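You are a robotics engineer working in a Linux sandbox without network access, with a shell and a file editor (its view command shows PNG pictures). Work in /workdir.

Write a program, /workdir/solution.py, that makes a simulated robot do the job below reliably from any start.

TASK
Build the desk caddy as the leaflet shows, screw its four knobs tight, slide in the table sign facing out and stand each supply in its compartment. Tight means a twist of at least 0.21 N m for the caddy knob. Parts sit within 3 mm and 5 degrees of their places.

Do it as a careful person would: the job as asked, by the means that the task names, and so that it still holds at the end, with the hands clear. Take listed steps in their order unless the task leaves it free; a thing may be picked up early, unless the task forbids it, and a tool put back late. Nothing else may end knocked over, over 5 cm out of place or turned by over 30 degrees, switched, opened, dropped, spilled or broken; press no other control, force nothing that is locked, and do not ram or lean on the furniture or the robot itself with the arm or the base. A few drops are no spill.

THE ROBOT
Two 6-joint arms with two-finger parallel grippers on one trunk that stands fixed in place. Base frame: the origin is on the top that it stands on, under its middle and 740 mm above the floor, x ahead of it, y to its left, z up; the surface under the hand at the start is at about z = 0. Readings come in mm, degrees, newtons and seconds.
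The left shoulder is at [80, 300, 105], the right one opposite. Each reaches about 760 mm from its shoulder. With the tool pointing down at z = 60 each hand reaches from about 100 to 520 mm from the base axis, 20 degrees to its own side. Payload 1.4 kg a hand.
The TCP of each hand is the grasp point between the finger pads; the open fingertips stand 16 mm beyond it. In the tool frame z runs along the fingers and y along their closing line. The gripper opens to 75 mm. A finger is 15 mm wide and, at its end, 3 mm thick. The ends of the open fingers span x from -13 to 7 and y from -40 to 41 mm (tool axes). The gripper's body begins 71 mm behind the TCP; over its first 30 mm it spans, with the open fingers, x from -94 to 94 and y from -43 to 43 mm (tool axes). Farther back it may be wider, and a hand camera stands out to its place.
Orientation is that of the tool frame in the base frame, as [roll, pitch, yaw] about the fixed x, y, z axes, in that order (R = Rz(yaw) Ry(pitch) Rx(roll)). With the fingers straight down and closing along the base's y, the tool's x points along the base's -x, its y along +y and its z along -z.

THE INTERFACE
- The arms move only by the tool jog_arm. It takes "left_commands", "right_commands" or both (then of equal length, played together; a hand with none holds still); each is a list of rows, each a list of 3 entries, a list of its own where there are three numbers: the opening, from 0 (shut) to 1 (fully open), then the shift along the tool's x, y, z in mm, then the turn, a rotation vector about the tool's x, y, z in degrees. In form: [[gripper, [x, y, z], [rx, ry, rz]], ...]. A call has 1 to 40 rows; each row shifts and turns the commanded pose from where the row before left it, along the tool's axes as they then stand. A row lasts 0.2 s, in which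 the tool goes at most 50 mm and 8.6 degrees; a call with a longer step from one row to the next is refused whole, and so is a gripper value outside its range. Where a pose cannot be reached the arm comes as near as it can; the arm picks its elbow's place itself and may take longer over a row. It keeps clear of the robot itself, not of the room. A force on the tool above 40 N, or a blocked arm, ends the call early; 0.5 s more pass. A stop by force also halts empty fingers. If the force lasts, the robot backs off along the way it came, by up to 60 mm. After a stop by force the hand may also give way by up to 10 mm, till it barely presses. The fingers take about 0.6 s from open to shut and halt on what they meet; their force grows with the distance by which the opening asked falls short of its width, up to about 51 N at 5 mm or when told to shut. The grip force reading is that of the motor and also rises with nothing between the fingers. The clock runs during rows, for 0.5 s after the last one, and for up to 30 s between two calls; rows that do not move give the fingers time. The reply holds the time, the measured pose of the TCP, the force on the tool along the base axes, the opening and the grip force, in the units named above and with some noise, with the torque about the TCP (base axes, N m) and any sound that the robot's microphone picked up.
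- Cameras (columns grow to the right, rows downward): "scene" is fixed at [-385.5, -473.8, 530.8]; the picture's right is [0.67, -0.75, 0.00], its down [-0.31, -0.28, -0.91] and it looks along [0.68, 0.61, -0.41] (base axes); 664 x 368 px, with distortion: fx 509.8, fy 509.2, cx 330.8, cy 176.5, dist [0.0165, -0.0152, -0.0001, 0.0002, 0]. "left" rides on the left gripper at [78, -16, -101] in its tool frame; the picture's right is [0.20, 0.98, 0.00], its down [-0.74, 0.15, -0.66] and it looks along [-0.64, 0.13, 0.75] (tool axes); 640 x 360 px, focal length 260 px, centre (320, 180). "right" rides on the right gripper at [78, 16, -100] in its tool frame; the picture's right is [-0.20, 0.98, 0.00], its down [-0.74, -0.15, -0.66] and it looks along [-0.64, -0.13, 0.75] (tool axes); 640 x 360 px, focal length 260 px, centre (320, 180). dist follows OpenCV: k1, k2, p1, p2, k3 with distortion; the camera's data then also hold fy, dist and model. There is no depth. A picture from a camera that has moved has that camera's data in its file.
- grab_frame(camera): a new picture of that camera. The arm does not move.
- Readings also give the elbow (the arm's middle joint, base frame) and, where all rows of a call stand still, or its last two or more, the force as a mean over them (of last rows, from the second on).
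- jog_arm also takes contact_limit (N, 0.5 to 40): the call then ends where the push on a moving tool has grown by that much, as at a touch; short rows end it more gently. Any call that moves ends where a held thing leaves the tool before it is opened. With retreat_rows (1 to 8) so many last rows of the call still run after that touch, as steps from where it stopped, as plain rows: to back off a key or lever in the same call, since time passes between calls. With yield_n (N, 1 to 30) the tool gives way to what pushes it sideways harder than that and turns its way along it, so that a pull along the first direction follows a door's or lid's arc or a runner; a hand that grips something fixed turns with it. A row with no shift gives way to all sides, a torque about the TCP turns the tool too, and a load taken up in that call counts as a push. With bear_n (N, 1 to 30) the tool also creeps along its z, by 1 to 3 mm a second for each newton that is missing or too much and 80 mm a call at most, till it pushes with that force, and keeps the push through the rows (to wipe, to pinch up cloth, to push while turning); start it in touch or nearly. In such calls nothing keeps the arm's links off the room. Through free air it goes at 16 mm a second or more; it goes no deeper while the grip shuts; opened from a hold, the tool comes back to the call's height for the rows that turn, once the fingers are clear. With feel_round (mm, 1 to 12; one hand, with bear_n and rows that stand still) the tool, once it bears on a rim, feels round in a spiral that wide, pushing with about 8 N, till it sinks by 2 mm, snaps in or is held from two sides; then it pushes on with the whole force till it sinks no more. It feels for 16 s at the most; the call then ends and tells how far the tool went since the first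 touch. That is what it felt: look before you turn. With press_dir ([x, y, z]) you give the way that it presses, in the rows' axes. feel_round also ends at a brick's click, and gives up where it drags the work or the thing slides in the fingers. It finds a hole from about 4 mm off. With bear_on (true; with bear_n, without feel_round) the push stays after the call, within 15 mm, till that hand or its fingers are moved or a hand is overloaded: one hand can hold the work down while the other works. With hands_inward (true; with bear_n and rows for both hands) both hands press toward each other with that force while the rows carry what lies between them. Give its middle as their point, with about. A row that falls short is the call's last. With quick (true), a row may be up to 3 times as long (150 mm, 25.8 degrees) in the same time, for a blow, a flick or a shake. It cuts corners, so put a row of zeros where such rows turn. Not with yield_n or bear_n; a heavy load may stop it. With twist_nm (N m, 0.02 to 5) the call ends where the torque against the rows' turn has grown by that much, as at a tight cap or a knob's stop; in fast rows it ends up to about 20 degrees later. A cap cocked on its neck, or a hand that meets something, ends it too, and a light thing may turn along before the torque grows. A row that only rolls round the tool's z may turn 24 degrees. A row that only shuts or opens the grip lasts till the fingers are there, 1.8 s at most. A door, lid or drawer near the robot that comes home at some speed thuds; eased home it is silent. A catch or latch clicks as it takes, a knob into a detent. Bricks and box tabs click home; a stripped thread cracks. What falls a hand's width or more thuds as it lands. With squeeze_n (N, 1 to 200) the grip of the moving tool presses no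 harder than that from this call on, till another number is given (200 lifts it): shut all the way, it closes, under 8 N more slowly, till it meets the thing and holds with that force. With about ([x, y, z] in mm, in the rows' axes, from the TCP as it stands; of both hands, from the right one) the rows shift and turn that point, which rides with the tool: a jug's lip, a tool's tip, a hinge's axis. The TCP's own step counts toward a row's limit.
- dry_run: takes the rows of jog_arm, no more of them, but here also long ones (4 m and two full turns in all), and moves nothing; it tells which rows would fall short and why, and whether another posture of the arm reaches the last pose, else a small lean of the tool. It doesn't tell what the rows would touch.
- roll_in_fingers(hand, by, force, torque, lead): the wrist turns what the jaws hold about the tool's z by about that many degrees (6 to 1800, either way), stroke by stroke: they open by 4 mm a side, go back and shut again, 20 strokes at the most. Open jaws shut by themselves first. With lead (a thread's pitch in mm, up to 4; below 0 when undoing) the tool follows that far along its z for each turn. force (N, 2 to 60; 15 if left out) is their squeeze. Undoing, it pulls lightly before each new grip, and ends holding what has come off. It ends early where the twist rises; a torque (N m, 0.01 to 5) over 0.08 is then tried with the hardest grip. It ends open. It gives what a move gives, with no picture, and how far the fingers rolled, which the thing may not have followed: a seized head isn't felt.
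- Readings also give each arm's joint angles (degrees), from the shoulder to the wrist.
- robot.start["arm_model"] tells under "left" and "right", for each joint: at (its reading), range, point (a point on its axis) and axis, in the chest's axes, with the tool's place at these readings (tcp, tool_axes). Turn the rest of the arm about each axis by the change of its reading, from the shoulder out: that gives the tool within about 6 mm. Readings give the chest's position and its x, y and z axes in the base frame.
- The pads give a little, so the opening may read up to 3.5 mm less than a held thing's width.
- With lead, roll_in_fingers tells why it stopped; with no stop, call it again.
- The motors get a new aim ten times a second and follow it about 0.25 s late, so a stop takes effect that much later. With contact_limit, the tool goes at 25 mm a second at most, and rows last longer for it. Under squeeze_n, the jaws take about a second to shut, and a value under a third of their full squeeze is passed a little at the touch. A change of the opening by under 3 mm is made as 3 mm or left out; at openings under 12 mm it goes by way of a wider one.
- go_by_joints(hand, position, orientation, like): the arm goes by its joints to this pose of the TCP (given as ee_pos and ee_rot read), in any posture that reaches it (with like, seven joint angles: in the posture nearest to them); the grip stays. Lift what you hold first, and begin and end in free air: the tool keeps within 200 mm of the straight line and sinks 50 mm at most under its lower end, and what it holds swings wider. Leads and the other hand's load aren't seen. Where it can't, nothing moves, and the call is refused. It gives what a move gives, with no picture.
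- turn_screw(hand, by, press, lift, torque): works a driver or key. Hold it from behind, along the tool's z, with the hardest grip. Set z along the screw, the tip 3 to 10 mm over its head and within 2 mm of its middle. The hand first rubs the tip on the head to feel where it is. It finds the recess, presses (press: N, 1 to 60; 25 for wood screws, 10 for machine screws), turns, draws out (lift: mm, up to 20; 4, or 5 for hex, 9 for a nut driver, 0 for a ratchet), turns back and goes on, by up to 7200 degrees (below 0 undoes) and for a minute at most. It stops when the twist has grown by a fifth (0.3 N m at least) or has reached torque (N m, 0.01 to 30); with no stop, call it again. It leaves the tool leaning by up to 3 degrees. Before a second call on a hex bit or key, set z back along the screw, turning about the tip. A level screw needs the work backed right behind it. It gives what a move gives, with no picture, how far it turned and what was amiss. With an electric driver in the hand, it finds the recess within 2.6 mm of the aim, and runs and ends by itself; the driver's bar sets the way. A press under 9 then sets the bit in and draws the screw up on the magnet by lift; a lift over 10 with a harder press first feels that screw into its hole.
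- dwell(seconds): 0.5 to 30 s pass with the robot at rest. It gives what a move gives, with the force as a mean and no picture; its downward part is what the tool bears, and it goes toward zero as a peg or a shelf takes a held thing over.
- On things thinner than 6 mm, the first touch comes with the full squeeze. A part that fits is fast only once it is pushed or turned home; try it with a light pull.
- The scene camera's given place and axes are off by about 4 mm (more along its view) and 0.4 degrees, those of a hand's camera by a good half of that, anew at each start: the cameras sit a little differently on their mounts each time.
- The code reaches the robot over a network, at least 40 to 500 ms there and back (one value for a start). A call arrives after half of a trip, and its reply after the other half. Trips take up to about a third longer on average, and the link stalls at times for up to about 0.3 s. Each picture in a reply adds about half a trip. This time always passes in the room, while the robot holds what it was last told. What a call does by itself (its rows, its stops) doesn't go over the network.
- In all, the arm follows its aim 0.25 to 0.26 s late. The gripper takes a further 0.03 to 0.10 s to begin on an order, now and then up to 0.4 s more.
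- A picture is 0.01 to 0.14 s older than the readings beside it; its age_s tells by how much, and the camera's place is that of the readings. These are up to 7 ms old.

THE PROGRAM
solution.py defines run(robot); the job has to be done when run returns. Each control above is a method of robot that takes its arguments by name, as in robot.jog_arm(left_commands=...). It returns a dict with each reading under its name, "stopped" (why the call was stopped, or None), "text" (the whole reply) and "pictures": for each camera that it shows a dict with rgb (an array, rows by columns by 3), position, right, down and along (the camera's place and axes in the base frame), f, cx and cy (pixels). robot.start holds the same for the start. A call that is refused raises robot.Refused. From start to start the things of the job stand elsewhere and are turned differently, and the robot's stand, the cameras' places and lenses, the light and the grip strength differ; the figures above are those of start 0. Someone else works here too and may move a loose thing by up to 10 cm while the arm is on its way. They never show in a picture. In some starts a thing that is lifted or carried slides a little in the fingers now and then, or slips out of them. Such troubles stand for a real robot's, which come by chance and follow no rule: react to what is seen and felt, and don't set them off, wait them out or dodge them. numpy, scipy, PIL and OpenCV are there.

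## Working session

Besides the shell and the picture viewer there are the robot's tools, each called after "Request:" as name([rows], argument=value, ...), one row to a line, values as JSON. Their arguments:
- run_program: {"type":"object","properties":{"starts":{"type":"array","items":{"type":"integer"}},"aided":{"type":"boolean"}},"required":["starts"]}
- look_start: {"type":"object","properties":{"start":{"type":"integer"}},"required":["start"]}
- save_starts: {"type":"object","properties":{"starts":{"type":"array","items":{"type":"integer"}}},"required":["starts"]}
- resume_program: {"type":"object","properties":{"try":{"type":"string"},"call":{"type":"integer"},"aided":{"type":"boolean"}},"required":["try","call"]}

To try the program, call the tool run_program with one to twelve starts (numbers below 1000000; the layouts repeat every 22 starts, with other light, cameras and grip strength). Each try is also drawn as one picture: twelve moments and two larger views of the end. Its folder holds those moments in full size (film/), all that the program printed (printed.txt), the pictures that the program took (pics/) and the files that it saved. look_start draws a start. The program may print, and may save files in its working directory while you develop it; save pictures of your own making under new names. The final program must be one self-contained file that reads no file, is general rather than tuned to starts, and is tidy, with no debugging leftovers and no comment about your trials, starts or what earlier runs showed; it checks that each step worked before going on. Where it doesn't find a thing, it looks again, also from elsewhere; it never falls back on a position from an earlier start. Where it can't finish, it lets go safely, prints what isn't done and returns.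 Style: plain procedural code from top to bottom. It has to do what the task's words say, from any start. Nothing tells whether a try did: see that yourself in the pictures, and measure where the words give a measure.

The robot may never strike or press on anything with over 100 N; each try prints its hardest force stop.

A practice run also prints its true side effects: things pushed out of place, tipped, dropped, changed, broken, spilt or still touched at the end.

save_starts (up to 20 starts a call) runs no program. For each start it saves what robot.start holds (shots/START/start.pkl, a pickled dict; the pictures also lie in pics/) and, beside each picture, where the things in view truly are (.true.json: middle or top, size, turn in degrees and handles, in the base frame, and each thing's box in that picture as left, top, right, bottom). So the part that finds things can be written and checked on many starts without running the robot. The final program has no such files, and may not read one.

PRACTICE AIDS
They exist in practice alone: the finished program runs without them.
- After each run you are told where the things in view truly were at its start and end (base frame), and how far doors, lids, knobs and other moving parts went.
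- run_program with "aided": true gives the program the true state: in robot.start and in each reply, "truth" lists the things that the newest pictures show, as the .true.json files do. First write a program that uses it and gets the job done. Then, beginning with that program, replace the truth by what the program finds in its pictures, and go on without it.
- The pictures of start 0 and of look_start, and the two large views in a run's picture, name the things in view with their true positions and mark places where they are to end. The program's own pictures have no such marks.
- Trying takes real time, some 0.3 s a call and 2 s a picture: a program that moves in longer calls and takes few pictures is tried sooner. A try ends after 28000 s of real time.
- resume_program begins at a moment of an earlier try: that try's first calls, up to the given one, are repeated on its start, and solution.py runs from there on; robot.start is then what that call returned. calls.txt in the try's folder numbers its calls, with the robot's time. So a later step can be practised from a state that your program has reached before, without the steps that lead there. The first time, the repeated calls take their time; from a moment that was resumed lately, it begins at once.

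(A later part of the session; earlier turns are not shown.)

```bash
cd /workdir && cat src/bb_kinds.py src/c_vision.py
```

```text
# ---------------------------------------------------------------- the parts and supplies

def grasp_at(point, yaw=0, tilt=0):
    """The tool's pose in a thing's frame, with the middle of the pads at this point."""
    return pose(point, spin(Z, yaw) @ spin(Y, -tilt) @ DOWN) @ pose([2, 0, 0])


def grasps_round(height, step, tilts=(-15, 0, 15, 30, 45, 60, 70)):
    return [grasp_at([0, 0, height], yaw, tilt) for yaw in range(0, 360, step) for tilt in tilts]


def grasps_across(height, xs=(0,), y=0, centred=False):
    """Grasps by the faces of a plate; a centred one has the fingers' broad part in the middle, not their pads."""
    return [upright(x, y, 0, yaw) @ grasp_at([(0.35 * tilt - 9) * centred, 0, height], 0, tilt)
            for x in xs for yaw in (0, 180) for tilt in (-15, 0, 10, 20, 30)]


def kind(name, model, marks, grasps, thickness, seats, entry, count=1, look_alike=1, rack=False, squeeze=200):
    """What is known about one kind of thing.

    marks are points inside it, look_alike counts the turns at which it looks much the same,
    seats are its places in the caddy, and entry is how far above its seat it begins to go in.
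    """
    return dict(name=name, model=model, marks=np.array(marks, float), colours=set(model["colours"]) - {OTHER}, grasps=np.array(grasps), thickness=thickness,
                seats=np.array(seats), entry=entry, count=count, signs=np.zeros(look_alike), squeeze=squeeze,
                rests=[pose([0, 0, RACK_FLOOR * rack])], rack=rack)


def rack_of(plate):
    """The part of a rack in which this plate stands."""
    reach = plate["model"]["bounds"][1][X] + 8
    return dict(name="rack", model=make_model([(-reach, reach, -14, 14, -RACK_FLOOR, 13, BROWN)], step=20), pose=plate["pose"], state="loose")


def plate_marks(middle=44):
    return [(0, 0, middle)] + [(x, 0, z) for x in (-40, -15, 15, 40) for z in (36, 52)]


def wall_kind(name, colour, turn, grasps):
    return kind(name + " wall", WALL[colour], plate_marks(), grasps, 8.8, [upright(0, 0, 0, turn) @ upright(0, -STUD, FLOOR)],
                62.6, look_alike=2, rack=True)


def supply_kind(name, model, height, x, y):
    return kind(name, model, [(0, 0, z) for z in (55, 25, 40, 80, 95)], grasps_round(height, 15),
                2 * model["cylinders"][:, 2].max(), [upright(x, y, FLOOR, turn) for turn in range(0, 360, 15)], 62, squeeze=15)


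RACK_FLOOR = 5.0
RACK_MARKS = [(x, y, 4) for x in (-22, 0, 22) for y in (-8, 8)]
POSTS = [kind("post", POST, [(0, 0, z) for z in (45, 30, 56)] + [(x, y, 50) for x in (-8, 8) for y in (-8, 8)],
              grasps_round(56, 90), 24, [upright(x, y, POCKET_FLOOR, 90 * k) for k, (x, y) in enumerate(CORNERS)], 73.5, 4, 4)]
WALLS = [wall_kind("red", RED, 0, grasps_across(50, y=2.3, centred=True))] + [
    wall_kind(name, colour, turn, grasps_across(46, y=2.3)) for name, colour, turn in
    (("yellow", YELLOW, 90), ("green", GREEN, 180), ("blue", BLUE, 270))]
LOWERS = [kind("lower divider", LOWER, plate_marks(24), grasps_across(44), 4,
               [upright(0, 0, FLOOR, turn) for turn in (0, 180)], 62, rack=True)]
UPPERS = [kind("upper divider", UPPER, plate_marks(), grasps_across(48, (-25, 25), centred=True), 4,
               [upright(0, 0, FLOOR, turn) for turn in (90, 270)], 62, rack=True)]
KNOBS = [kind("knob", KNOB, [(0, 0, 8)] + [(x, y, 7) for x in (-6, 6) for y in (-6, 6)],
              [grasp_at([0, 0, 19.5], yaw, tilt) @ pose([-2, 0, 0]) for yaw in range(0, 360, 15) for tilt in (0, 20, 40)], 27.6,
              [upright(x, y, RIM + 0.6, turn) for x, y in CORNERS for turn in range(0, 360, 15)], 6.4, 4)]
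SIGNS = [kind("table sign", SIGN, [(x, 0, z) for x in (0, -17, 17) for z in (42, 28)],
              [grasp_at([0, 0, 41], yaw, tilt) @ pose([-4, 0, -17]) for yaw in (0, 180) for tilt in (-15, 0, 15, 30)], 3,
              [upright(0, -58.6, 21)], 51, look_alike=2, rack=True)]
SUPPLIES = [supply_kind("glue bottle", BOTTLE, 82, 25, 25),
            supply_kind("crayon tube", CRAYONS, 88, -25, -25),
            supply_kind("glue stick", STICK, 95, 25, -25),
            supply_kind("pencil tube", PENCILS, 98, -25, 25)]
KINDS = SUPPLIES + WALLS + UPPERS + LOWERS + SIGNS + POSTS + KNOBS


# ---------------------------------------------------------------- pictures

USUAL_TINT = np.array([-0.13, -0.11, 5.05])


def log_colours(rgb):
    """Red and blue against green, and the brightness, on a logarithmic scale."""
    log = np.log(cv2.GaussianBlur(rgb.astype(np.float32), (0, 0), 0.8) + 6)
    return np.stack([log[..., 0] - log[..., 1], log[..., 2] - log[..., 1], log.max(2)])


def colour_maps(rgb, tint):
    """For each colour, how much each pixel looks like it; tint is how the table looks to this camera."""
    a, b, light = log_colours(rgb) - np.float32(tint - USUAL_TINT * [1, 1, 0])[:, None, None]
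    table = (np.hypot(a - USUAL_TINT[0], b - USUAL_TINT[1]) < 0.05) & (light > -0.7)
    if table.mean() > 0.03:
        light = light - np.median(light[table])
    like = np.zeros((OTHER + 1,) + a.shape, np.float16)
    like[TABLE] = band(a, -0.3, -0.22, -0.08, -0.03) * band(b, -0.36, -0.26, -0.03, 0.05) * ramp(light, -1.1, -0.8)
    like[WOOD] = band(a, 0.0, 0.07, 0.22, 0.32) * band(b, -0.75, -0.55, -0.2, -0.12) * ramp(light, -1.0, -0.7)
    like[BROWN] = band(a, 0.1, 0.22, 0.5, 0.62) * band(b, -0.95, -0.8, -0.24, -0.15)
    like[RED] = ramp(a, 0.45, 0.65) * ramp(b + 0.6 * a, -0.1, 0.15)
    like[YELLOW] = band(a, -0.1, 0.0, 0.32, 0.42) * ramp(b, -0.62, -0.85)
    like[GREEN] = ramp(a, -0.25, -0.42) * ramp(b, -0.25, -0.42)
    like[BLUE] = ramp(b, 0.15, 0.35) * ramp(a, 0.02, -0.1)
    like[TEAL] = ramp(a, -0.28, -0.42) * band(b, -0.28, -0.18, 0.1, 0.2)
    like[WHITE] = band(a, -0.08, -0.04, 0.05, 0.09) * band(b, -0.2, -0.14, 0.06, 0.12) * ramp(light, -0.6, -0.35)
    like[ORANGE] = ramp(a, 0.4, 0.52) * ramp(b + 0.6 * a, -0.15, -0.35)
    like[PURPLE] = ramp(a, 0.08, 0.2) * ramp(b, 0.2, 0.35)
    like[BLACK] = band(a, -0.16, -0.09, 0.1, 0.18) * band(b, -0.32, -0.22, 0.12, 0.2) * ramp(light, -0.45, -0.75)
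    return like


def project(view, points):
    local = apply(inv(view["camera"]), points)
    return view["focal"] * local[..., :2] / np.maximum(local[..., 2:], 1) + view["centre"]


def rays(view, pixels):
    flat = (pixels - view["centre"]) / view["focal"]
    return np.concatenate([flat, np.ones(pixels.shape[:-1] + (1,))], -1) @ view["camera"][:3, :3].T


def inside(view, pixels):
    return ((pixels > 3) & (pixels < np.array(view["rgb"].shape[1::-1]) - 4)).all(-1)


def nearest_pixels(view, points):
    """Rows and columns at which these points appear."""
    return tuple(np.clip(project(view, points).round()[..., ::-1], 0, np.array(view["rgb"].shape[:2]) - 1).astype(int).T)


def sample(image, pixels):
    image, pixels = np.asarray(image, np.float32), pixels.astype(np.float32)
    return cv2.remap(image, pixels[..., 0], pixels[..., 1], cv2.INTER_LINEAR, borderMode=cv2.BORDER_REPLICATE)


# ---------------------------------------------------------------- fitting shapes to pictures

def cast(bodies, eye, directions):
    """The nearest hit along each ray: how far along, on which body, and its colour."""
    count = len(directions)
    far, who, colour = np.full(count, 1e9), np.full(count, -1), np.full(count, -1)
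    for n, body in enumerate(bodies):
        model, start = body["model"], apply(inv(body["pose"]), eye)
        d = directions @ body["pose"][:3, :3]
        d = np.where(np.abs(d) < 1e-9, 1e-9, d)
        enter = np.full((count, len(model["low"])), -1e9)
        leave = -enter
        for i in range(3):
            u, v = np.outer(1 / d[:, i], model["low"][:, i] - start[i]), np.outer(1 / d[:, i], model["high"][:, i] - start[i])
            enter, leave = np.maximum(enter, np.minimum(u, v)), np.minimum(leave, np.maximum(u, v))
        round_ones = model["cylinders"]
        to_axis, flat = round_ones[:, :2] - start[:2], (d[:, :2] ** 2).sum(1)[:, None]
        middle = d[:, :2] @ to_axis.T / flat
        half = np.sqrt(np.maximum(middle ** 2 - ((to_axis ** 2).sum(1) - (round_ones[:, 2] - 0.03) ** 2) / flat, 0))
        u, v = np.outer(1 / d[:, Z], round_ones[:, 3] - start[Z]), np.outer(1 / d[:, Z], round_ones[:, 4] - start[Z])
        enter = np.c_[enter, np.maximum(middle - half, np.minimum(u, v))]
        leave = np.c_[leave, np.minimum(middle + half, np.maximum(u, v))]
        for planes in model["hulls"]:
            rate = d @ planes[:, :3].T + 1e-12
            at = -(planes[:, :3] @ start + planes[:, 3]) / rate
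            enter = np.c_[enter, np.where(rate < 0, at, -1e9).max(1)]
            leave = np.c_[leave, np.where(rate > 0, at, 1e9).min(1)]
        hits = np.where((enter < leave) & (enter > 0), enter, 1e9)
        first, nearest = hits.argmin(1), hits.min(1)
        nearer = nearest < far
        far[nearer], who[nearer], colour[nearer] = nearest[nearer], n, model["colours"][first[nearer]]
    return far, who, colour


def visible_edges(view, bodies):
    """Edge points of the first body that can be seen, their normals in the picture and the colours beside them."""
    model, T, eye = bodies[0]["model"], bodies[0]["pose"], view["camera"][:3, 3]
    points, directions = [model["points"]], [model["directions"]]
    for x, y, radius, z0, z1, _ in model["cylinders"]:
        dx, dy = apply(inv(T), eye)[:2] - (x, y)
        if np.hypot(dx, dy) > 1.2 * radius and z1 - z0 >= 2:
            heights = spaced(z0, z1, model["step"])[:, None] * [0, 0, 1]
            for a in np.arctan2(dy, dx) + np.arccos(radius / np.hypot(dx, dy)) * np.array([1, -1]):
                points.append([x + radius * np.cos(a), y + radius * np.sin(a), 0] + heights)
                directions.append(np.tile([0, 0, 1.0], (len(heights), 1)))
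    points, directions = np.vstack(points), np.vstack(directions)
    world = apply(T, points)
    seen = inside(view, project(view, world)) & ((world - eye) @ view["camera"][:3, Z] > 20)
    seen[seen] = cast(bodies, eye, world[seen] - eye)[0] > 0.997
    points, pixels = points[seen], project(view, world[seen])
    along = project(view, apply(T, points + 0.1 * directions[seen])) - pixels
    normals = along[:, ::-1] * [-1, 1] / (np.linalg.norm(along, axis=1)[:, None] + 1e-9)
    sides = np.array([cast(bodies, eye, rays(view, pixels + s * normals))[2] for s in (-1.2, 1.2)]).T
    return dict(points=points, normals=normals, sides=sides)


def match_by_colour(view, pixels, edges, reach):
    """For each edge point, where along its normal the expected colours change, and how clearly."""
    steps, sides = np.arange(-reach - 3, reach + 3.01), edges["sides"]
    lines = pixels[:, None] + steps[:, None] * edges["normals"][:, None]
    profile, used = np.zeros(lines.shape[:2]), np.zeros(len(pixels))
    for colour in set(np.unique(sides)) - {-1, OTHER}:
        for side, sign in ((0, 1), (1, -1)):
            chosen = (sides[:, side] == colour) & (sides[:, 1 - side] != colour)
            if chosen.any():
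                profile[chosen] += sign * sample(view["like"][colour], lines[chosen])
                used[chosen] += 1
    mean = (profile[:, :-2] + profile[:, 1:-1] + profile[:, 2:]) / 3
    change, steps = (mean[:, :-3] - mean[:, 3:]) / np.maximum(used, 1)[:, None], (steps[5:] + steps[:-5]) / 2
    best = (change * np.exp(-0.5 * (steps / (1.3 * reach)) ** 2)).argmax(1)
    return steps[best], ramp(change[np.arange(len(best)), best], 0.35, 0.7)


def match_by_contrast(view, pixels, edges, reach):
    """For each edge point, where along its normal the nearest clear edge lies, to a fraction of a pixel."""
    steps, normals = np.arange(-reach - 1.5, reach + 1.51, 0.5), edges["normals"]
    lines = pixels[:, None] + steps[:, None] * normals[:, None]
    profile = sum(sample(view["rgb"], lines + k * (normals[:, ::-1] * [1, -1])[:, None]) for k in (-1, 0, 1)) / 3
    change, steps = np.linalg.norm(profile[:, 3:] - profile[:, :-3], axis=2), (steps[3:] + steps[:-3]) / 2
    peaks = (change[:, 1:-1] >= change[:, 2:]) & (change[:, 1:-1] > change[:, :-2])
    best = (peaks * change[:, 1:-1] * np.exp(-0.5 * (steps[1:-1] / (0.7 * reach)) ** 2)).argmax(1)
    rows = np.arange(len(best))
    before, top, after = (change[rows, best + k] for k in range(3))
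    at = steps[best + 1] + 0.25 * (before - after) / np.minimum(before - 2 * top + after, -1e-6)
    return np.clip(at, -reach, reach), peaks[rows, best] * ramp(top, 6, 30)


ROUGH_TO_FINE = [(match_by_colour, 9), (match_by_colour, 5), (match_by_colour, 3),
                 (match_by_contrast, 2.5), (match_by_contrast, 1.5), (match_by_contrast, 1.5)]


def fit(view, bodies, leeway, expected=None, stages=ROUGH_TO_FINE):
    """Moves the first body till its edges lie on those in the picture; returns the share that does.

    leeway tells how far the body may be from the expected pose, along and about its own axes.
    """
    body, pull, share = bodies[0], np.diag(1.0 / np.square(leeway)), 0.0
    expected = body["pose"] if expected is None else expected
    for match, reach in stages:
        edges = visible_edges(view, bodies)
        points, normals = edges["points"], edges["normals"]
        if len(points) < 8:
            return 0.0
        pixels = project(view, apply(body["pose"], points))
        shift, clarity = match(view, pixels, edges, reach)
        goal = pixels + shift[:, None] * normals
        for cut in (2.0, 1.0, 0.6, 0.6):
            T = inv(view["camera"]) @ body["pose"]
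            local = apply(T, points)
            misfit = ((goal - view["focal"] * local[:, :2] / local[:, 2:] - view["centre"]) * normals).sum(1)
            slope = np.c_[normals, -(normals * local[:, :2]).sum(1) / local[:, 2]] * view["focal"] / local[:, 2:] @ T[:3, :3]
            slope = np.c_[slope, np.radians(np.cross(points, slope))]
            weight = clarity * np.maximum(0, 1 - (misfit / (cut * reach)) ** 2) ** 2 / (0.4 * reach) ** 2
            step = np.linalg.solve(slope.T @ (slope * weight[:, None]) + pull,
                                   slope.T @ (weight * misfit) - pull @ offset(expected, body["pose"]))
            body["pose"] = nudge(body["pose"], step)
        outline = edges["sides"][:, 0] != edges["sides"][:, 1]
        share = ((clarity > 0.2) & (np.abs(misfit) < 0.8))[outline].sum() / max(outline.sum(), 8)
    return share


def outline_scores(view, bodies, poses, blur=3):
    """For each of these poses of the first body, how well the colours change across its outline."""
    edges = visible_edges(view, bodies)
    chosen = np.flatnonzero(edges["sides"][:, 0] != edges["sides"][:, 1])
    chosen = chosen[::1 + len(chosen) // 150]
    scores = np.zeros(len(poses))
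    if len(chosen) < 8:
        return scores
    pixels = project(view, apply(poses, edges["points"][chosen]))
    normals, sides = edges["normals"][chosen], edges["sides"][chosen]
    for colour in set(np.unique(sides)) - {OTHER}:
        image = cv2.GaussianBlur(view["like"][max(colour, TABLE)].astype(np.float32), (0, 0), blur)
        for side, sign in ((0, -1), (1, 1)):
            k = sides[:, side] == colour
            if k.any():
                across = sign * blur * normals[k]
                scores += (sample(image, pixels[:, k] + across) - sample(image, pixels[:, k] - across)).sum(1)
    return scores / len(chosen)


def shifted(T, span, step, turns=(0,)):
    """Poses on a level grid round T, each with these turns."""
    grid = np.arange(-span, span + 1e-6, step)
    shifts = pose(np.array([(x, y, 0) for x in grid for y in grid]))
    return (shifts[:, None] @ turned(T, turns)).reshape(-1, 4, 4)


def colour_share(view, bodies):
    """How much the visible part of the first body has the colours that it should have."""
    pixels = project(view, apply(bodies[0]["pose"], bodies[0]["model"]["points"]))
    (u0, v0), (u1, v1) = pixels.min(0), pixels.max(0)
    grid = np.stack(np.meshgrid(np.linspace(u0, u1, 30), np.linspace(v0, v1, 30)), -1).reshape(-1, 2)
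    grid = grid[inside(view, grid)]
    _, who, colour = cast(bodies, view["camera"][:3, 3], rays(view, grid))
    mine = (who == 0) & (colour != OTHER)
    columns, rows = grid[mine].round().astype(int).T
    return view["like"][colour[mine], rows, columns].sum(dtype=float) / max(mine.sum(), 20)
```

```bash
cd /workdir && cat src/d_motion.py src/e_looking.py
```

```text
# ---------------------------------------------------------------- where the hands really are

def read_pose(reading, hand):
    return pose(reading[hand + "_ee_pos"], Rotation.from_euler("xyz", reading[hand + "_ee_rot"], degrees=True).as_matrix())


def motor_joints(job, hand):
    return joints_for(hand, read_pose(job["reading"], hand))


def true_pose(job, hand, q=None):
    """The fingers' real pose at these motor readings, or at the present ones."""
    error = job["error"][hand]
    return pose(error[6:]) @ tool_at(hand, (motor_joints(job, hand) if q is None else q) + error[:6])


def joints_to_reach(job, hand, T):
    """The motor readings at which the fingers really have the pose T."""
    error = job["error"][hand]
    return joints_for(hand, pose(-error[6:]) @ T) - error[:6]


def other(hand):
    return "left" if hand == "right" else "right"


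# ---------------------------------------------------------------- keeping clear

FINGER_BALLS = np.array([(3, 1.5, 13, 3), (-4, 1.5, 7, 3), (4, 2.5, 2, 4), (-11, 2, 0, 4), (2, 3, -12, 6), (-19, 2, -12, 6),
                         (0, 6, -28, 9), (-28, 4, -28, 8), (0, 10, -47, 13), (-36, 6, -50, 12), (2, 13, -60, 14)])
BODY_BALLS = np.array([(x, y, -90, 24) for x in (-70, -38, -4) for y in (-20, 20)] + [(-44, 0, -125, 45), (40, 0, -112, 16)])
MAST_BALLS = np.array([(0, 0, 5, 52), (0, 0, 55, 38)] + [(-0.34 * (z - 60), 0, z, 28) for z in range(90, 620, 30)])
LEAFLET_SLOPE, LEAFLET_HEIGHT, WRIST_OFF_AXIS = 0.4, 290, 65
NEAREST_LEAFLET, NEAREST_WALL = 400, 570


def arm_balls(job, hand, q, width):
    """Centres and radii of balls that cover the hand, and of balls that cover the arm's links."""
    error = job["error"][hand]
    joints, T = arm_chain(hand, q + error[:6])
    fingers = [FINGER_BALLS * [1, s, 1, 1] + [0, s * width / 2, 0, 0] for s in (1, -1)]
    local = np.vstack(fingers + [BODY_BALLS, [[*job["mount"][hand][:3, 3], 22]]])
    links = [a + (b - a) * k / count for a, b, count in zip(joints, joints[1:], (5, 5, 1)) for k in range(1, count + 1)]
    return (apply(T, local[:, :3]) + error[6:], local[:, 3]), (np.stack(links, -2) + error[6:], np.full(len(links), 44.0))


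def gap_to_thing(thing, centres, radii):
    model, local = thing["model"], apply(inv(thing["pose"]), centres)[..., None, :]
    beyond = np.maximum(model["low"] - local, local - model["high"])
    round_ones = model["cylinders"]
    beside = np.linalg.norm(local[..., :2] - round_ones[:, :2], axis=-1) - round_ones[:, 2]
    over = np.maximum(round_ones[:, 3] - local[..., Z], local[..., Z] - round_ones[:, 4])
    gaps = [np.linalg.norm(np.maximum(d, 0), axis=-1) + np.minimum(d.max(-1), 0) for d in (beyond, np.stack([beside, over], -1))]
    return (np.concatenate(gaps, -1).min(-1) - radii).min(-1)


def gap_to_balls(centres, radii, other_centres, other_radii):
    distance = np.linalg.norm(centres[..., :, None, :] - other_centres[..., None, :, :], axis=-1)
    return (distance - radii[:, None] - other_radii).min((-1, -2))


def gap_to_room(job, centres, radii):
    """Clearance from the leaflets that lean at the far side of the table and from the walls."""
    x, y, z = np.moveaxis(centres, -1, 0)
    front, (right, left) = np.interp(y, *job["far edge"]), job["side edges"]
    leaflet = np.maximum((front + LEAFLET_SLOPE * z - x) / np.hypot(1, LEAFLET_SLOPE), z - LEAFLET_HEIGHT)
    return (np.minimum.reduce([leaflet, job["back wall"] - x, left - y, y - right]) - radii).min(-1)


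def clearance(job, hand, q, width, load=None, ignore=()):
    """For each row of q, the least gap from the arm and its load, (model, grip), to anything else."""
    (centres, radii), (links, link_radii) = arm_balls(job, hand, q, width)
    gaps = [(centres[..., Z] - radii - job["floor"]).min(-1) * (1 if job["floor"] else 4)]
    if load:
        carried = apply(true_pose(job, hand, q) @ load[1], load[0]["points"][::3])
        centres, radii = np.concatenate([centres, carried], -2), np.r_[radii, np.zeros(carried.shape[-2])]
    column = np.array([arm_root(h) + [0, 0, z] for h in SIDE for z in (-80, -40, 0)])
    gaps.append(gap_to_balls(centres, radii, column, np.full(len(column), 55.0)))
    gaps.append(gap_to_balls(centres, radii, links[..., :4, :], link_radii[:4]))
    gaps.append(((links[..., -1, :] - arm_root(hand)) * spin(Z, -SIDE[hand] * q[..., 0])[..., X]).sum(-1) - WRIST_OFF_AXIS)
    centres, radii = np.concatenate([centres, links], -2), np.r_[radii, link_radii]
    gaps += [gap_to_room(job, centres, radii), gap_to_balls(centres, radii, MAST_BALLS[:, :3], MAST_BALLS[:, 3])]
    for their_centres, their_radii in arm_balls(job, other(hand), motor_joints(job, other(hand)), 75):
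        gaps.append(gap_to_balls(centres, radii, their_centres[::2], their_radii[::2] + 20))
    for thing in standing_things(job):
        near = (np.linalg.norm(centres - thing["pose"][:3, 3], axis=-1) - radii).min(0) < 190
        if near.any() and not any(thing is t for t in ignore):
            gaps.append(gap_to_thing(thing, centres[:, near], radii[near]))
    return np.nan_to_num(np.min(gaps, 0), nan=-999)


def standing_things(job):
    """What stands on the table by itself; parts that are built in belong to the caddy's shape."""
    return [t for t in job["things"] if t["state"] == "loose"]


def load_of(job, hand):
    thing = job["held"][hand]
    return thing and (thing["model"], thing["grip"])


# ---------------------------------------------------------------- moving

USUAL_LAG, FRICTION_LAG = np.zeros(6), np.array([0.35, 0.55, 0.4, 0.55, 0.6, 0.35])


def take_reading(job, hand, reading, resync):
    job["reading"] = reading
    now = motor_joints(job, hand)
    job["aim"][hand] = now if resync or reading["stopped"] else np.clip(job["aim"][hand], now - 2.5, now + 2.5)
    return reading


def drive(job, hand, path, rest=1, **options):
    """Leads the motors' aim through these joint angles, one row each, and lets the arm come to rest."""
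    poses = tool_at(hand, np.vstack([job["aim"][hand], *path]))
    opening = float(np.clip(job["opening"][hand] / 75, 0, 1))
    rows = [[opening, step[:3].tolist(), step[3:].tolist()] for step in map(offset, poses[:-1], poses[1:])]
    rows += [[opening, [0, 0, 0], [0, 0, 0]]] * rest
    for first in range(0, len(rows), 40):
        reading = job["robot"].jog_arm(**{hand + "_commands": rows[first:first + 40]}, **options)
        reading["stopped"] = reading["stopped"] or "out of reach" in reading["text"]
        if reading["stopped"]:
            break
    job["aim"][hand] = path[-1] if len(path) else job["aim"][hand]
    return take_reading(job, hand, reading, "bear_n" in options or "yield_n" in options)


def joint_path(hand, start, end, mm=42, degrees=7.5):
    """Joint angles from start to end, in even steps no longer than given."""
    fine = tool_at(hand, np.linspace(start, end, 13))
    steps = offset(fine[:-1], fine[1:]) * 12
    count = max(np.linalg.norm(steps[:, :3], axis=1).max() / mm, np.linalg.norm(steps[:, 3:], axis=1).max() / degrees)
    return np.linspace(start, end, int(count) + 2)[1:]


def straight_path(job, hand, start, end, mm=30, degrees=6):
    """Motor angles that lead the fingers straight from one real pose to another."""
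    step = offset(start, end)
    count = int(max(np.linalg.norm(step[:3]) / mm, np.linalg.norm(step[3:]) / degrees)) + 1
    return joints_to_reach(job, hand, between(start, end, count))


def move_straight(job, hand, goal, mm=30, degrees=6, **options):
    path = straight_path(job, hand, true_pose(job, hand, job["aim"][hand]), goal, mm, degrees)
    if joint_room(path).min() < 0.2:
        raise RuntimeError("a pose is out of reach")
    return drive(job, hand, path, **options)


def lifted(hand, q, height, inward):
    """A posture with the wrist higher and nearer to the arm's root; the hand tilts outward as far as it has to."""
    T = tool_at(hand, q)
    wrist = apply(T, WRIST_IN_TOOL)
    out = (wrist - arm_root(hand)) * [1, 1, 0]
    reach = np.linalg.norm(out)
    goal = wrist + [0, 0, height] - out / reach * min(inward, reach - 170)
    for tilt in range(0, 70, 5):
        R = Rotation.from_rotvec(np.cross(out / reach, [0, 0, 1]) * tilt, degrees=True).as_matrix() @ T[:3, :3]
        higher = joints_for(hand, pose(goal - R @ WRIST_IN_TOOL, R))
        if joint_room(higher) > min(1.0, joint_room(q)):
            return higher
    return q


def free_way(job, hand, start, end, room=22):
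    """A path between two postures that keeps clear of everything, or None."""
    width, load = max(job["opening"][hand], job["reading"][hand + "_gripper_width"]), load_of(job, hand)
    at_ends = clearance(job, hand, np.array([start, end]), width, load)
    for height, inward in ((0, 0), (40, 0), (80, 0), (130, 0), (80, 100), (180, 60), (130, 200), (220, 300)):
        stops = [start, lifted(hand, start, height, inward), lifted(hand, end, height, inward), end] if height else [start, end]
        fine = np.vstack([joint_path(hand, a, b, 15, 5) for a, b in zip(stops, stops[1:])])
        places = tool_at(hand, fine)[:, :3, 3]
        from_ends = np.linalg.norm(places[:, None] - tool_at(hand, np.array([start, end]))[:, :3, 3], axis=2)
        needed = np.minimum(room, (at_ends - 2 + 0.1 * from_ends).min(1))
        if (clearance(job, hand, fine, width, load) >= needed).all():
            return np.vstack([joint_path(hand, a, b) for a, b in zip(stops, stops[1:])])
    return None


def travel_if_free(job, hand, q):
    """Takes the arm through free air to this posture; tells whether there was a way."""
    path = free_way(job, hand, job["aim"][hand], q)
    if path is not None and drive(job, hand, path)["stopped"]:
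        raise RuntimeError("the arm met something on its way")
    return path is not None


def travel(job, hand, q):
    if not travel_if_free(job, hand, q):
        raise RuntimeError("there is no free way")


def set_opening(job, hand, width, **options):
    job["opening"][hand] = width
    return drive(job, hand, [], **options)[hand + "_gripper_width"]


def park(job, hand):
    travel(job, hand, np.array([-15, -30, 85, 75, 90, 0.0]))


def approach(job, hand, goal, lags, back):
    """Backs off and comes to the goal with every joint well under way in the direction that it will keep.

    The joints' friction then leaves much the same lag behind the aim each time; lags collects it.
    """
    q = joints_to_reach(job, hand, goal)
    run_up = joints_to_reach(job, hand, pose(back) @ goal) - q
    sense = lags[0][1] if lags else np.where(run_up < 0, -1, 1)
    q = q + (np.mean([lag for lag, _ in lags[-4:]], 0) if lags else USUAL_LAG - FRICTION_LAG * sense)
    away = q + sense * np.maximum(np.abs(run_up), 1.3)
    if not min(joint_room(q), joint_room(away)) > 0.2:
        raise RuntimeError("a pose is out of reach")
    drive(job, hand, np.vstack([joint_path(hand, job["aim"][hand], away, 25, 5), [away], joint_path(hand, away, q, 3, 1)]))
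    lags.append((job["aim"][hand] - motor_joints(job, hand), sense))


def carry_on(job, hand, shift, mm=8, **options):
    """Moves the aim straight on by this shift in the room's axes."""
    start = true_pose(job, hand, job["aim"][hand])
    return move_straight(job, hand, pose(shift) @ start, mm, **options)


# ---------------------------------------------------------------- looking with the hand cameras

VIEW_SLOPES = np.array([1.23, 0.69], np.float32)
ON_TABLE = [30, 30, 2, 0.6, 0.6, 20]
IN_FINGERS = [1.5, 1, 0.7, 0.5, 1.0, 0.5]


def look(job, hand):
    picture, width = job["robot"].grab_frame(camera=hand)["pictures"][hand], job["reading"][hand + "_gripper_width"]
    view = dict(rgb=picture["rgb"], like=colour_maps(picture["rgb"], job["tint"][hand]), focal=picture["f"],
                centre=np.array([picture["cx"], picture["cy"]]) - 0.5, hand=hand, joints=motor_joints(job, hand),
                fingers=finger_model(width), free=open_view(job, hand, width))
    place_camera(job, view)
    if job["held"][hand]:
        job["held"][hand]["pose"] = view["tool"] @ job["held"][hand]["grip"]
    return view


def place_camera(job, view):
    view["tool"] = true_pose(job, view["hand"], view["joints"])
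    view["camera"] = view["tool"] @ job["mount"][view["hand"]]


def scene(job, view, thing):
    """The thing, followed by all that may hide it in this view or lie behind it."""
    around = standing_things(job) + [t for t in [job["held"][view["hand"]]] if t]
    near = [t for t in around if t is not thing and np.linalg.norm((t["pose"] - thing["pose"])[:2, 3]) < 170]
    return [thing, dict(model=view["fingers"], pose=view["tool"])] + near


def measure_tint(job, views):
    """Learns how the table looks to a camera: it fills most of the ground near the robot."""
    places = table_places(20).reshape(-1, 3)
    places = places[(places[:, X] < NEAREST_LEAFLET) & (np.abs(places[:, Y]) < NEAREST_WALL)]
    found = np.hstack([log_colours(v["rgb"])[:, *nearest_pixels(v, places[sight_of(v["camera"], v["free"], places) > 0.1])]
                       for v in views])
    tint = job["tint"][views[0]["hand"]] = np.median(found[:, found[2] > np.median(found[2]) - 0.4], 1)
    for view in views:
        view["like"] = colour_maps(view["rgb"], tint)


def measure_mount(job, views):
    """Finds where the camera really sits on its hand from the outline of the open fingers."""
    hand, found = views[0]["hand"], []
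    for view in views:
        fingers = dict(model=view["fingers"], pose=view["tool"])
        share = fit(view, [fingers], [2.5, 2.5, 2.5, 0.25, 0.25, 0.25], stages=[(match_by_colour, 16)] + ROUGH_TO_FINE)
        found.append((share, inv(fingers["pose"]) @ view["camera"]))
    job["mount"][hand] = max(found, key=lambda f: f[0])[1]


def open_view(job, hand, width):
    """A coarse picture of where the hand does not block its camera's view."""
    grid = np.stack(np.meshgrid(np.linspace(-1, 1, 80) * VIEW_SLOPES[0], np.linspace(-1, 1, 45) * VIEW_SLOPES[1], [1.0]), -1)
    mount, held = job["mount"][hand], job["held"][hand]
    bodies = [dict(model=finger_model(width), pose=np.eye(4))] + ([dict(held, pose=held["grip"])] if held else [])
    free = cast(bodies, mount[:3, 3], grid.reshape(-1, 3) @ mount[:3, :3].T)[1] < 0
    return cv2.erode(free.reshape(45, 80).astype(np.uint8), np.ones((3, 3)), borderValue=0)


def sight_of(cameras, free, points):
    """How well a camera at each of these poses sees each point: 0 if hidden, 1 if near and from above."""
    local = apply(inv(cameras), points).astype(np.float32)
    slopes = local[..., :2] / np.maximum(local[..., 2:], 1) / VIEW_SLOPES
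    columns, rows = np.moveaxis(((np.clip(slopes, -1, 1) + 1) * [39.5, 22]).round().astype(int), -1, 0)
    distance = np.linalg.norm(local, axis=-1)
    return free[rows, columns] * np.minimum(1, (300 / distance) ** 2) * ramp(cameras[..., 2, 3:] / distance, 0.15, 0.5)


def viewpoints(job, hand, points, count=1500):
    """Free postures that see some of these points, and how well each sees each of them."""
    q = job["random"].uniform([-140, -65, 15, 10, 50, -110], [140, 75, 150, 82, 130, 110], (30000, 6))
    tools = true_pose(job, hand, q)
    useful = (tools[:, 2, 2] < -0.55) & (tools[:, 2, 3] > job["floor"] + 50) & (tools[:, 2, 3] < 340)
    q, cameras = q[useful], tools[useful] @ job["mount"][hand]
    width = job["reading"][hand + "_gripper_width"]
    free = open_view(job, hand, width)
    promise = sight_of(cameras, free, points[::1 + len(points) // 40]).mean(1)
    chosen = np.argsort(-promise * job["random"].uniform(0.2, 1, len(q)))[:count]
    chosen = chosen[(promise[chosen] > 0) & (clearance(job, hand, q[chosen], width, load_of(job, hand)) > 30)]
    return q[chosen], sight_of(cameras[chosen], free, points)


def effort(job, hand, postures):
    return np.abs(postures - job["aim"][hand]).sum(-1)


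def look_over(job, hand, points, count, earlier=()):
    """Takes pictures that together show these points best, beyond what the earlier ones show."""
    postures, sight = viewpoints(job, hand, points, 4000)
    known = sum((sight_of(v["camera"], v["free"], points) for v in earlier), np.zeros(len(points)))
    wanted, views = np.ones(len(postures)), []
    for _ in range(4 * count * (len(postures) > 0)):
        gain = wanted * (np.log(known + sight + 0.1) - np.log(known + 0.1)).sum(1)
        best = np.argmax(gain / (600 + effort(job, hand, postures)))
        wanted *= ramp(np.abs(postures - postures[best]).sum(1), 0, 90)
        if travel_if_free(job, hand, postures[best]):
            views.append(look(job, hand))
            known = known + sight[best]
        if len(views) == count:
            break
    return views


# ---------------------------------------------------------------- calibration

def solve_errors(job, sightings):
    """Joint errors and shifts of both arms, and the base's place, that explain all sightings of the base."""
    base = job["caddy"]
    usual = np.tile([3, 3, 3, 3, 3, 3, 4, 4, 4.0], 2)

    def misfit(x):
        errors = dict(job, error=dict(left=x[:9], right=x[9:18]))
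        found = np.array([true_pose(errors, hand, q) @ seen for hand, q, seen, _ in sightings])
        noise = np.array([s[3] for s in sightings])[:, None] * [0.7, 0.7, 0.7, 0.25, 0.25, 0.2]
        return np.r_[(offset(upright(x[18], x[19], 0, x[20]), found) / noise).ravel(), x[:18] / usual]

    start = np.r_[job["error"]["left"], job["error"]["right"], base["pose"][:2, 3], yaw_of(base["pose"])]
    x = least_squares(misfit, start, loss="soft_l1", f_scale=2).x
    job["error"] = dict(left=x[:9], right=x[9:18])
    base["pose"] = upright(x[18], x[19], 0, x[20])


def most_telling(job, hand, postures, done):
    """The posture whose picture adds most to what is known about the arm's errors."""
    def slopes(q):
        def base_seen(error):
            return inv(true_pose(dict(error={hand: error}), hand, q)) @ job["caddy"]["pose"]
        return np.stack([offset(base_seen(np.zeros(9)), base_seen(e)) for e in np.eye(9)], -1) / np.c_[[1, 1, 1, 0.3, 0.3, 0.3]]

    known = np.eye(9) / 9 + sum((s.T @ s for s in map(slopes, done)), np.zeros((9, 9)))
    new = slopes(postures)
    gain = np.linalg.slogdet(known + np.swapaxes(new, 1, 2) @ new)[1]
    return postures[np.argmax(gain - 0.004 * effort(job, hand, postures))]


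def sight_base(job, view, sightings, span):
    """Fits the base freely to this view and, if it is there, learns from it."""
    seen = dict(job["caddy"])
    bodies = [seen, dict(model=view["fingers"], pose=view["tool"])]
    for reach, step, turns, blur in ((span, 6, range(-12, 13, 4), 5), (9, 3, (-3, 0, 3), 3)):
        poses = shifted(seen["pose"], reach, step, turns)
        seen["pose"] = poses[outline_scores(view, bodies, poses, blur).argmax()]
    share = fit(view, bodies, [30, 30, 20, 5, 5, 10], stages=[(match_by_colour, 14)] * 2 + ROUGH_TO_FINE)
    note("sight base", view["hand"], share, colour_share(view, bodies), offset(job["caddy"]["pose"], seen["pose"]))
    if share < 0.5 or colour_share(view, bodies) < 0.5:
        return False
    away = np.linalg.norm((view["camera"] - seen["pose"])[:3, 3])
    sightings.append((view["hand"], view["joints"], inv(view["tool"]) @ seen["pose"], max(1, (away / 280) ** 2)))
    solve_errors(job, sightings)
    return True


def calibrate(job, hand, sightings, views):
    """Looks at the base from several postures to learn how the real hand differs from its readings."""
    done, outline = [], np.array([(x, y, 10) for x in (-75, 0, 75) for y in (-75, 0, 75)])
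    for attempt in range(14):
        if attempt in (0, 2):
            postures, sight = viewpoints(job, hand, apply(job["caddy"]["pose"], outline), 3000)
            whole = sight.min(1)
            postures = postures[whole > max(0.12, 0.5 * whole.max(initial=0))][:250]
        if len(done) == 8 or len(postures) == 0:
            break
        q = most_telling(job, hand, postures, done)
        postures = postures[(postures != q).any(1)]
        if travel_if_free(job, hand, q):
            views.append(look(job, hand))
            if sight_base(job, views[-1], sightings, 72 if len(done) < 3 else 24):
                done.append(views[-1]["joints"])
    return len(done) >= 4


# ---------------------------------------------------------------- finding one thing again

def groove_signs(view, bodies):
    """For each quarter turn of a post, evidence that its grooves are on those sides, from its top and its faces."""
    eye, solid = view["camera"][:3, 3], dict(model=SOLID_POST, pose=bodies[0]["pose"])
    signs = np.zeros(4)
    for k, side in enumerate(solid["pose"] @ pose(R=spin(Z, 90.0 * np.arange(4)))):
        spots = [(8.5, 66)] * 2
        if apply(inv(side), eye)[X] - 12 > 0.6 * abs(apply(inv(side), eye)[Y]):
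            spots += [(12, z) for z in (25, 35, 45, 55)]
        points = apply(side, np.array([(x, y, z) for x, z in spots for y in (0, -7.5, 7.5)]))
        pixels = project(view, points)
        seen = (inside(view, pixels) & (cast([solid] + bodies[1:], eye, points - eye)[0] > 0.99)).reshape(-1, 3).all(1)
        colours = np.log(sample(view["rgb"], pixels[None])[0] + 6).reshape(-1, 3, 3)
        contrast = np.linalg.norm(colours[:, :1] - colours[:, 1:], axis=2).min(1)
        signs[k] = (np.minimum(contrast, 0.5) - 0.17)[seen].sum()
    return signs + np.roll(signs, -1)


def face_signs(view, bodies):
    """Evidence that a plate is the way round that it is thought to be, and the other way, from its ribs or its face."""
    telling = np.array([(a * x, b * y, z) for x, y, z in ((4.4, 5, 61.5), (18, 1.5, 42)) for a in (-1, 1) for b in (-1, 1)])
    pixels = project(view, apply(bodies[0]["pose"], telling))
    pixels = pixels[inside(view, pixels)]
    columns, rows = pixels.round().astype(int).T
    expected = []
    for turn in (0, 180):
        plate = dict(bodies[0], pose=bodies[0]["pose"] @ upright(0, 0, 0, turn))
        _, who, colour = cast([plate] + bodies[1:], view["camera"][:3, 3], rays(view, pixels))
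        expected.append(np.where(who == 0, colour, OTHER))
    return np.array([(view["like"][mine, rows, columns] - 0.5)[(mine != theirs) & (mine != OTHER)].sum(dtype=float)
                     for mine, theirs in (expected, expected[::-1])])


def has_heading(thing):
    return len(thing["model"]["low"]) > 0 or thing["rest"][Z, Z] < 0.9


def locate(job, view, thing, span=6):
    """Fits a standing thing to this view within span of where it was; tells how well it matches, 0 if it is not there."""
    seen = dict(thing)
    bodies = [seen] + scene(job, view, thing)[1:] + [rack_of(thing)] * thing["rack"]
    turns = range(-45, 45, 9) if thing["model"] is POST else range(-9, 10, 3)
    for reach, step, angles, blur in ((span, 4, turns, 4), (4, 1.5, (-3, 0, 3), 2))[span < 10:]:
        poses = shifted(seen["pose"], reach, step, angles if has_heading(thing) else [0])
        seen["pose"] = poses[outline_scores(view, bodies, poses, blur).argmax()]
    level, leeway = levelled(seen["pose"], thing["rest"]), own_axes(thing["rest"], ON_TABLE)
    leeway[5] *= 1 if len(thing["model"]["low"]) else 1e-3
    share = fit(view, bodies, leeway, level, ROUGH_TO_FINE[1:])
    if len(thing["signs"]) > 1:
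        signs = (groove_signs if thing["model"] is POST else face_signs)(view, bodies)
        signs *= min(1.0, 200 / np.linalg.norm((view["camera"] - seen["pose"])[:3, 3])) ** 2
        signs += thing["signs"] * (np.abs(offset(thing["pose"], seen["pose"])) < 25).all()
        seen["signs"], turn = np.roll(signs, -signs.argmax()), upright(0, 0, 0, 360 / len(signs) * signs.argmax())
        note("signs", signs)
        if signs.argmax():
            seen["pose"] = seen["pose"] @ turn
            share = fit(view, bodies, own_axes(turn, leeway), level @ turn, ROUGH_TO_FINE[2:])
            seen["rest"] = thing["rest"] @ turn
    colours = colour_share(view, bodies)
    note("locate", thing["name"], share, colours, offset(thing["pose"], seen["pose"]))
    if share < 0.4 or colours < 0.3:
        return 0
    thing.update(seen)
    return share * colours


def own_axes(T, leeway):
    """A leeway along and about the outer axes, put into those of the pose T."""
    return (np.reshape(leeway, (2, 3)) @ np.abs(T[:3, :3])).ravel()


def locate_in_hand(job, view, thing):
    """Fits the held thing to this view; tells whether it is in the fingers. The grip is the median of fits that agree."""
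    seen, tool = dict(thing), view["tool"]
    bodies = [seen] + scene(job, view, thing)[1:]
    share = fit(view, bodies, own_axes(thing["grip"], IN_FINGERS), tool @ thing["first grip"], ROUGH_TO_FINE[1:])
    colours = colour_share(view, bodies)
    note("in hand", thing["name"], share, colours, offset(tool @ thing["grip"], seen["pose"]))
    if share < 0.4 or colours < 0.3:
        return False
    slid = np.abs(offset(tool @ thing["grip"], seen["pose"])).max() > 1.5
    thing["fits"] = ([] if slid else thing["fits"][-4:]) + [offset(tool @ thing["first grip"], seen["pose"])]
    thing["grip"] = nudge(thing["first grip"], np.median(thing["fits"], 0))
    thing["pose"] = tool @ thing["grip"]
    return True
```

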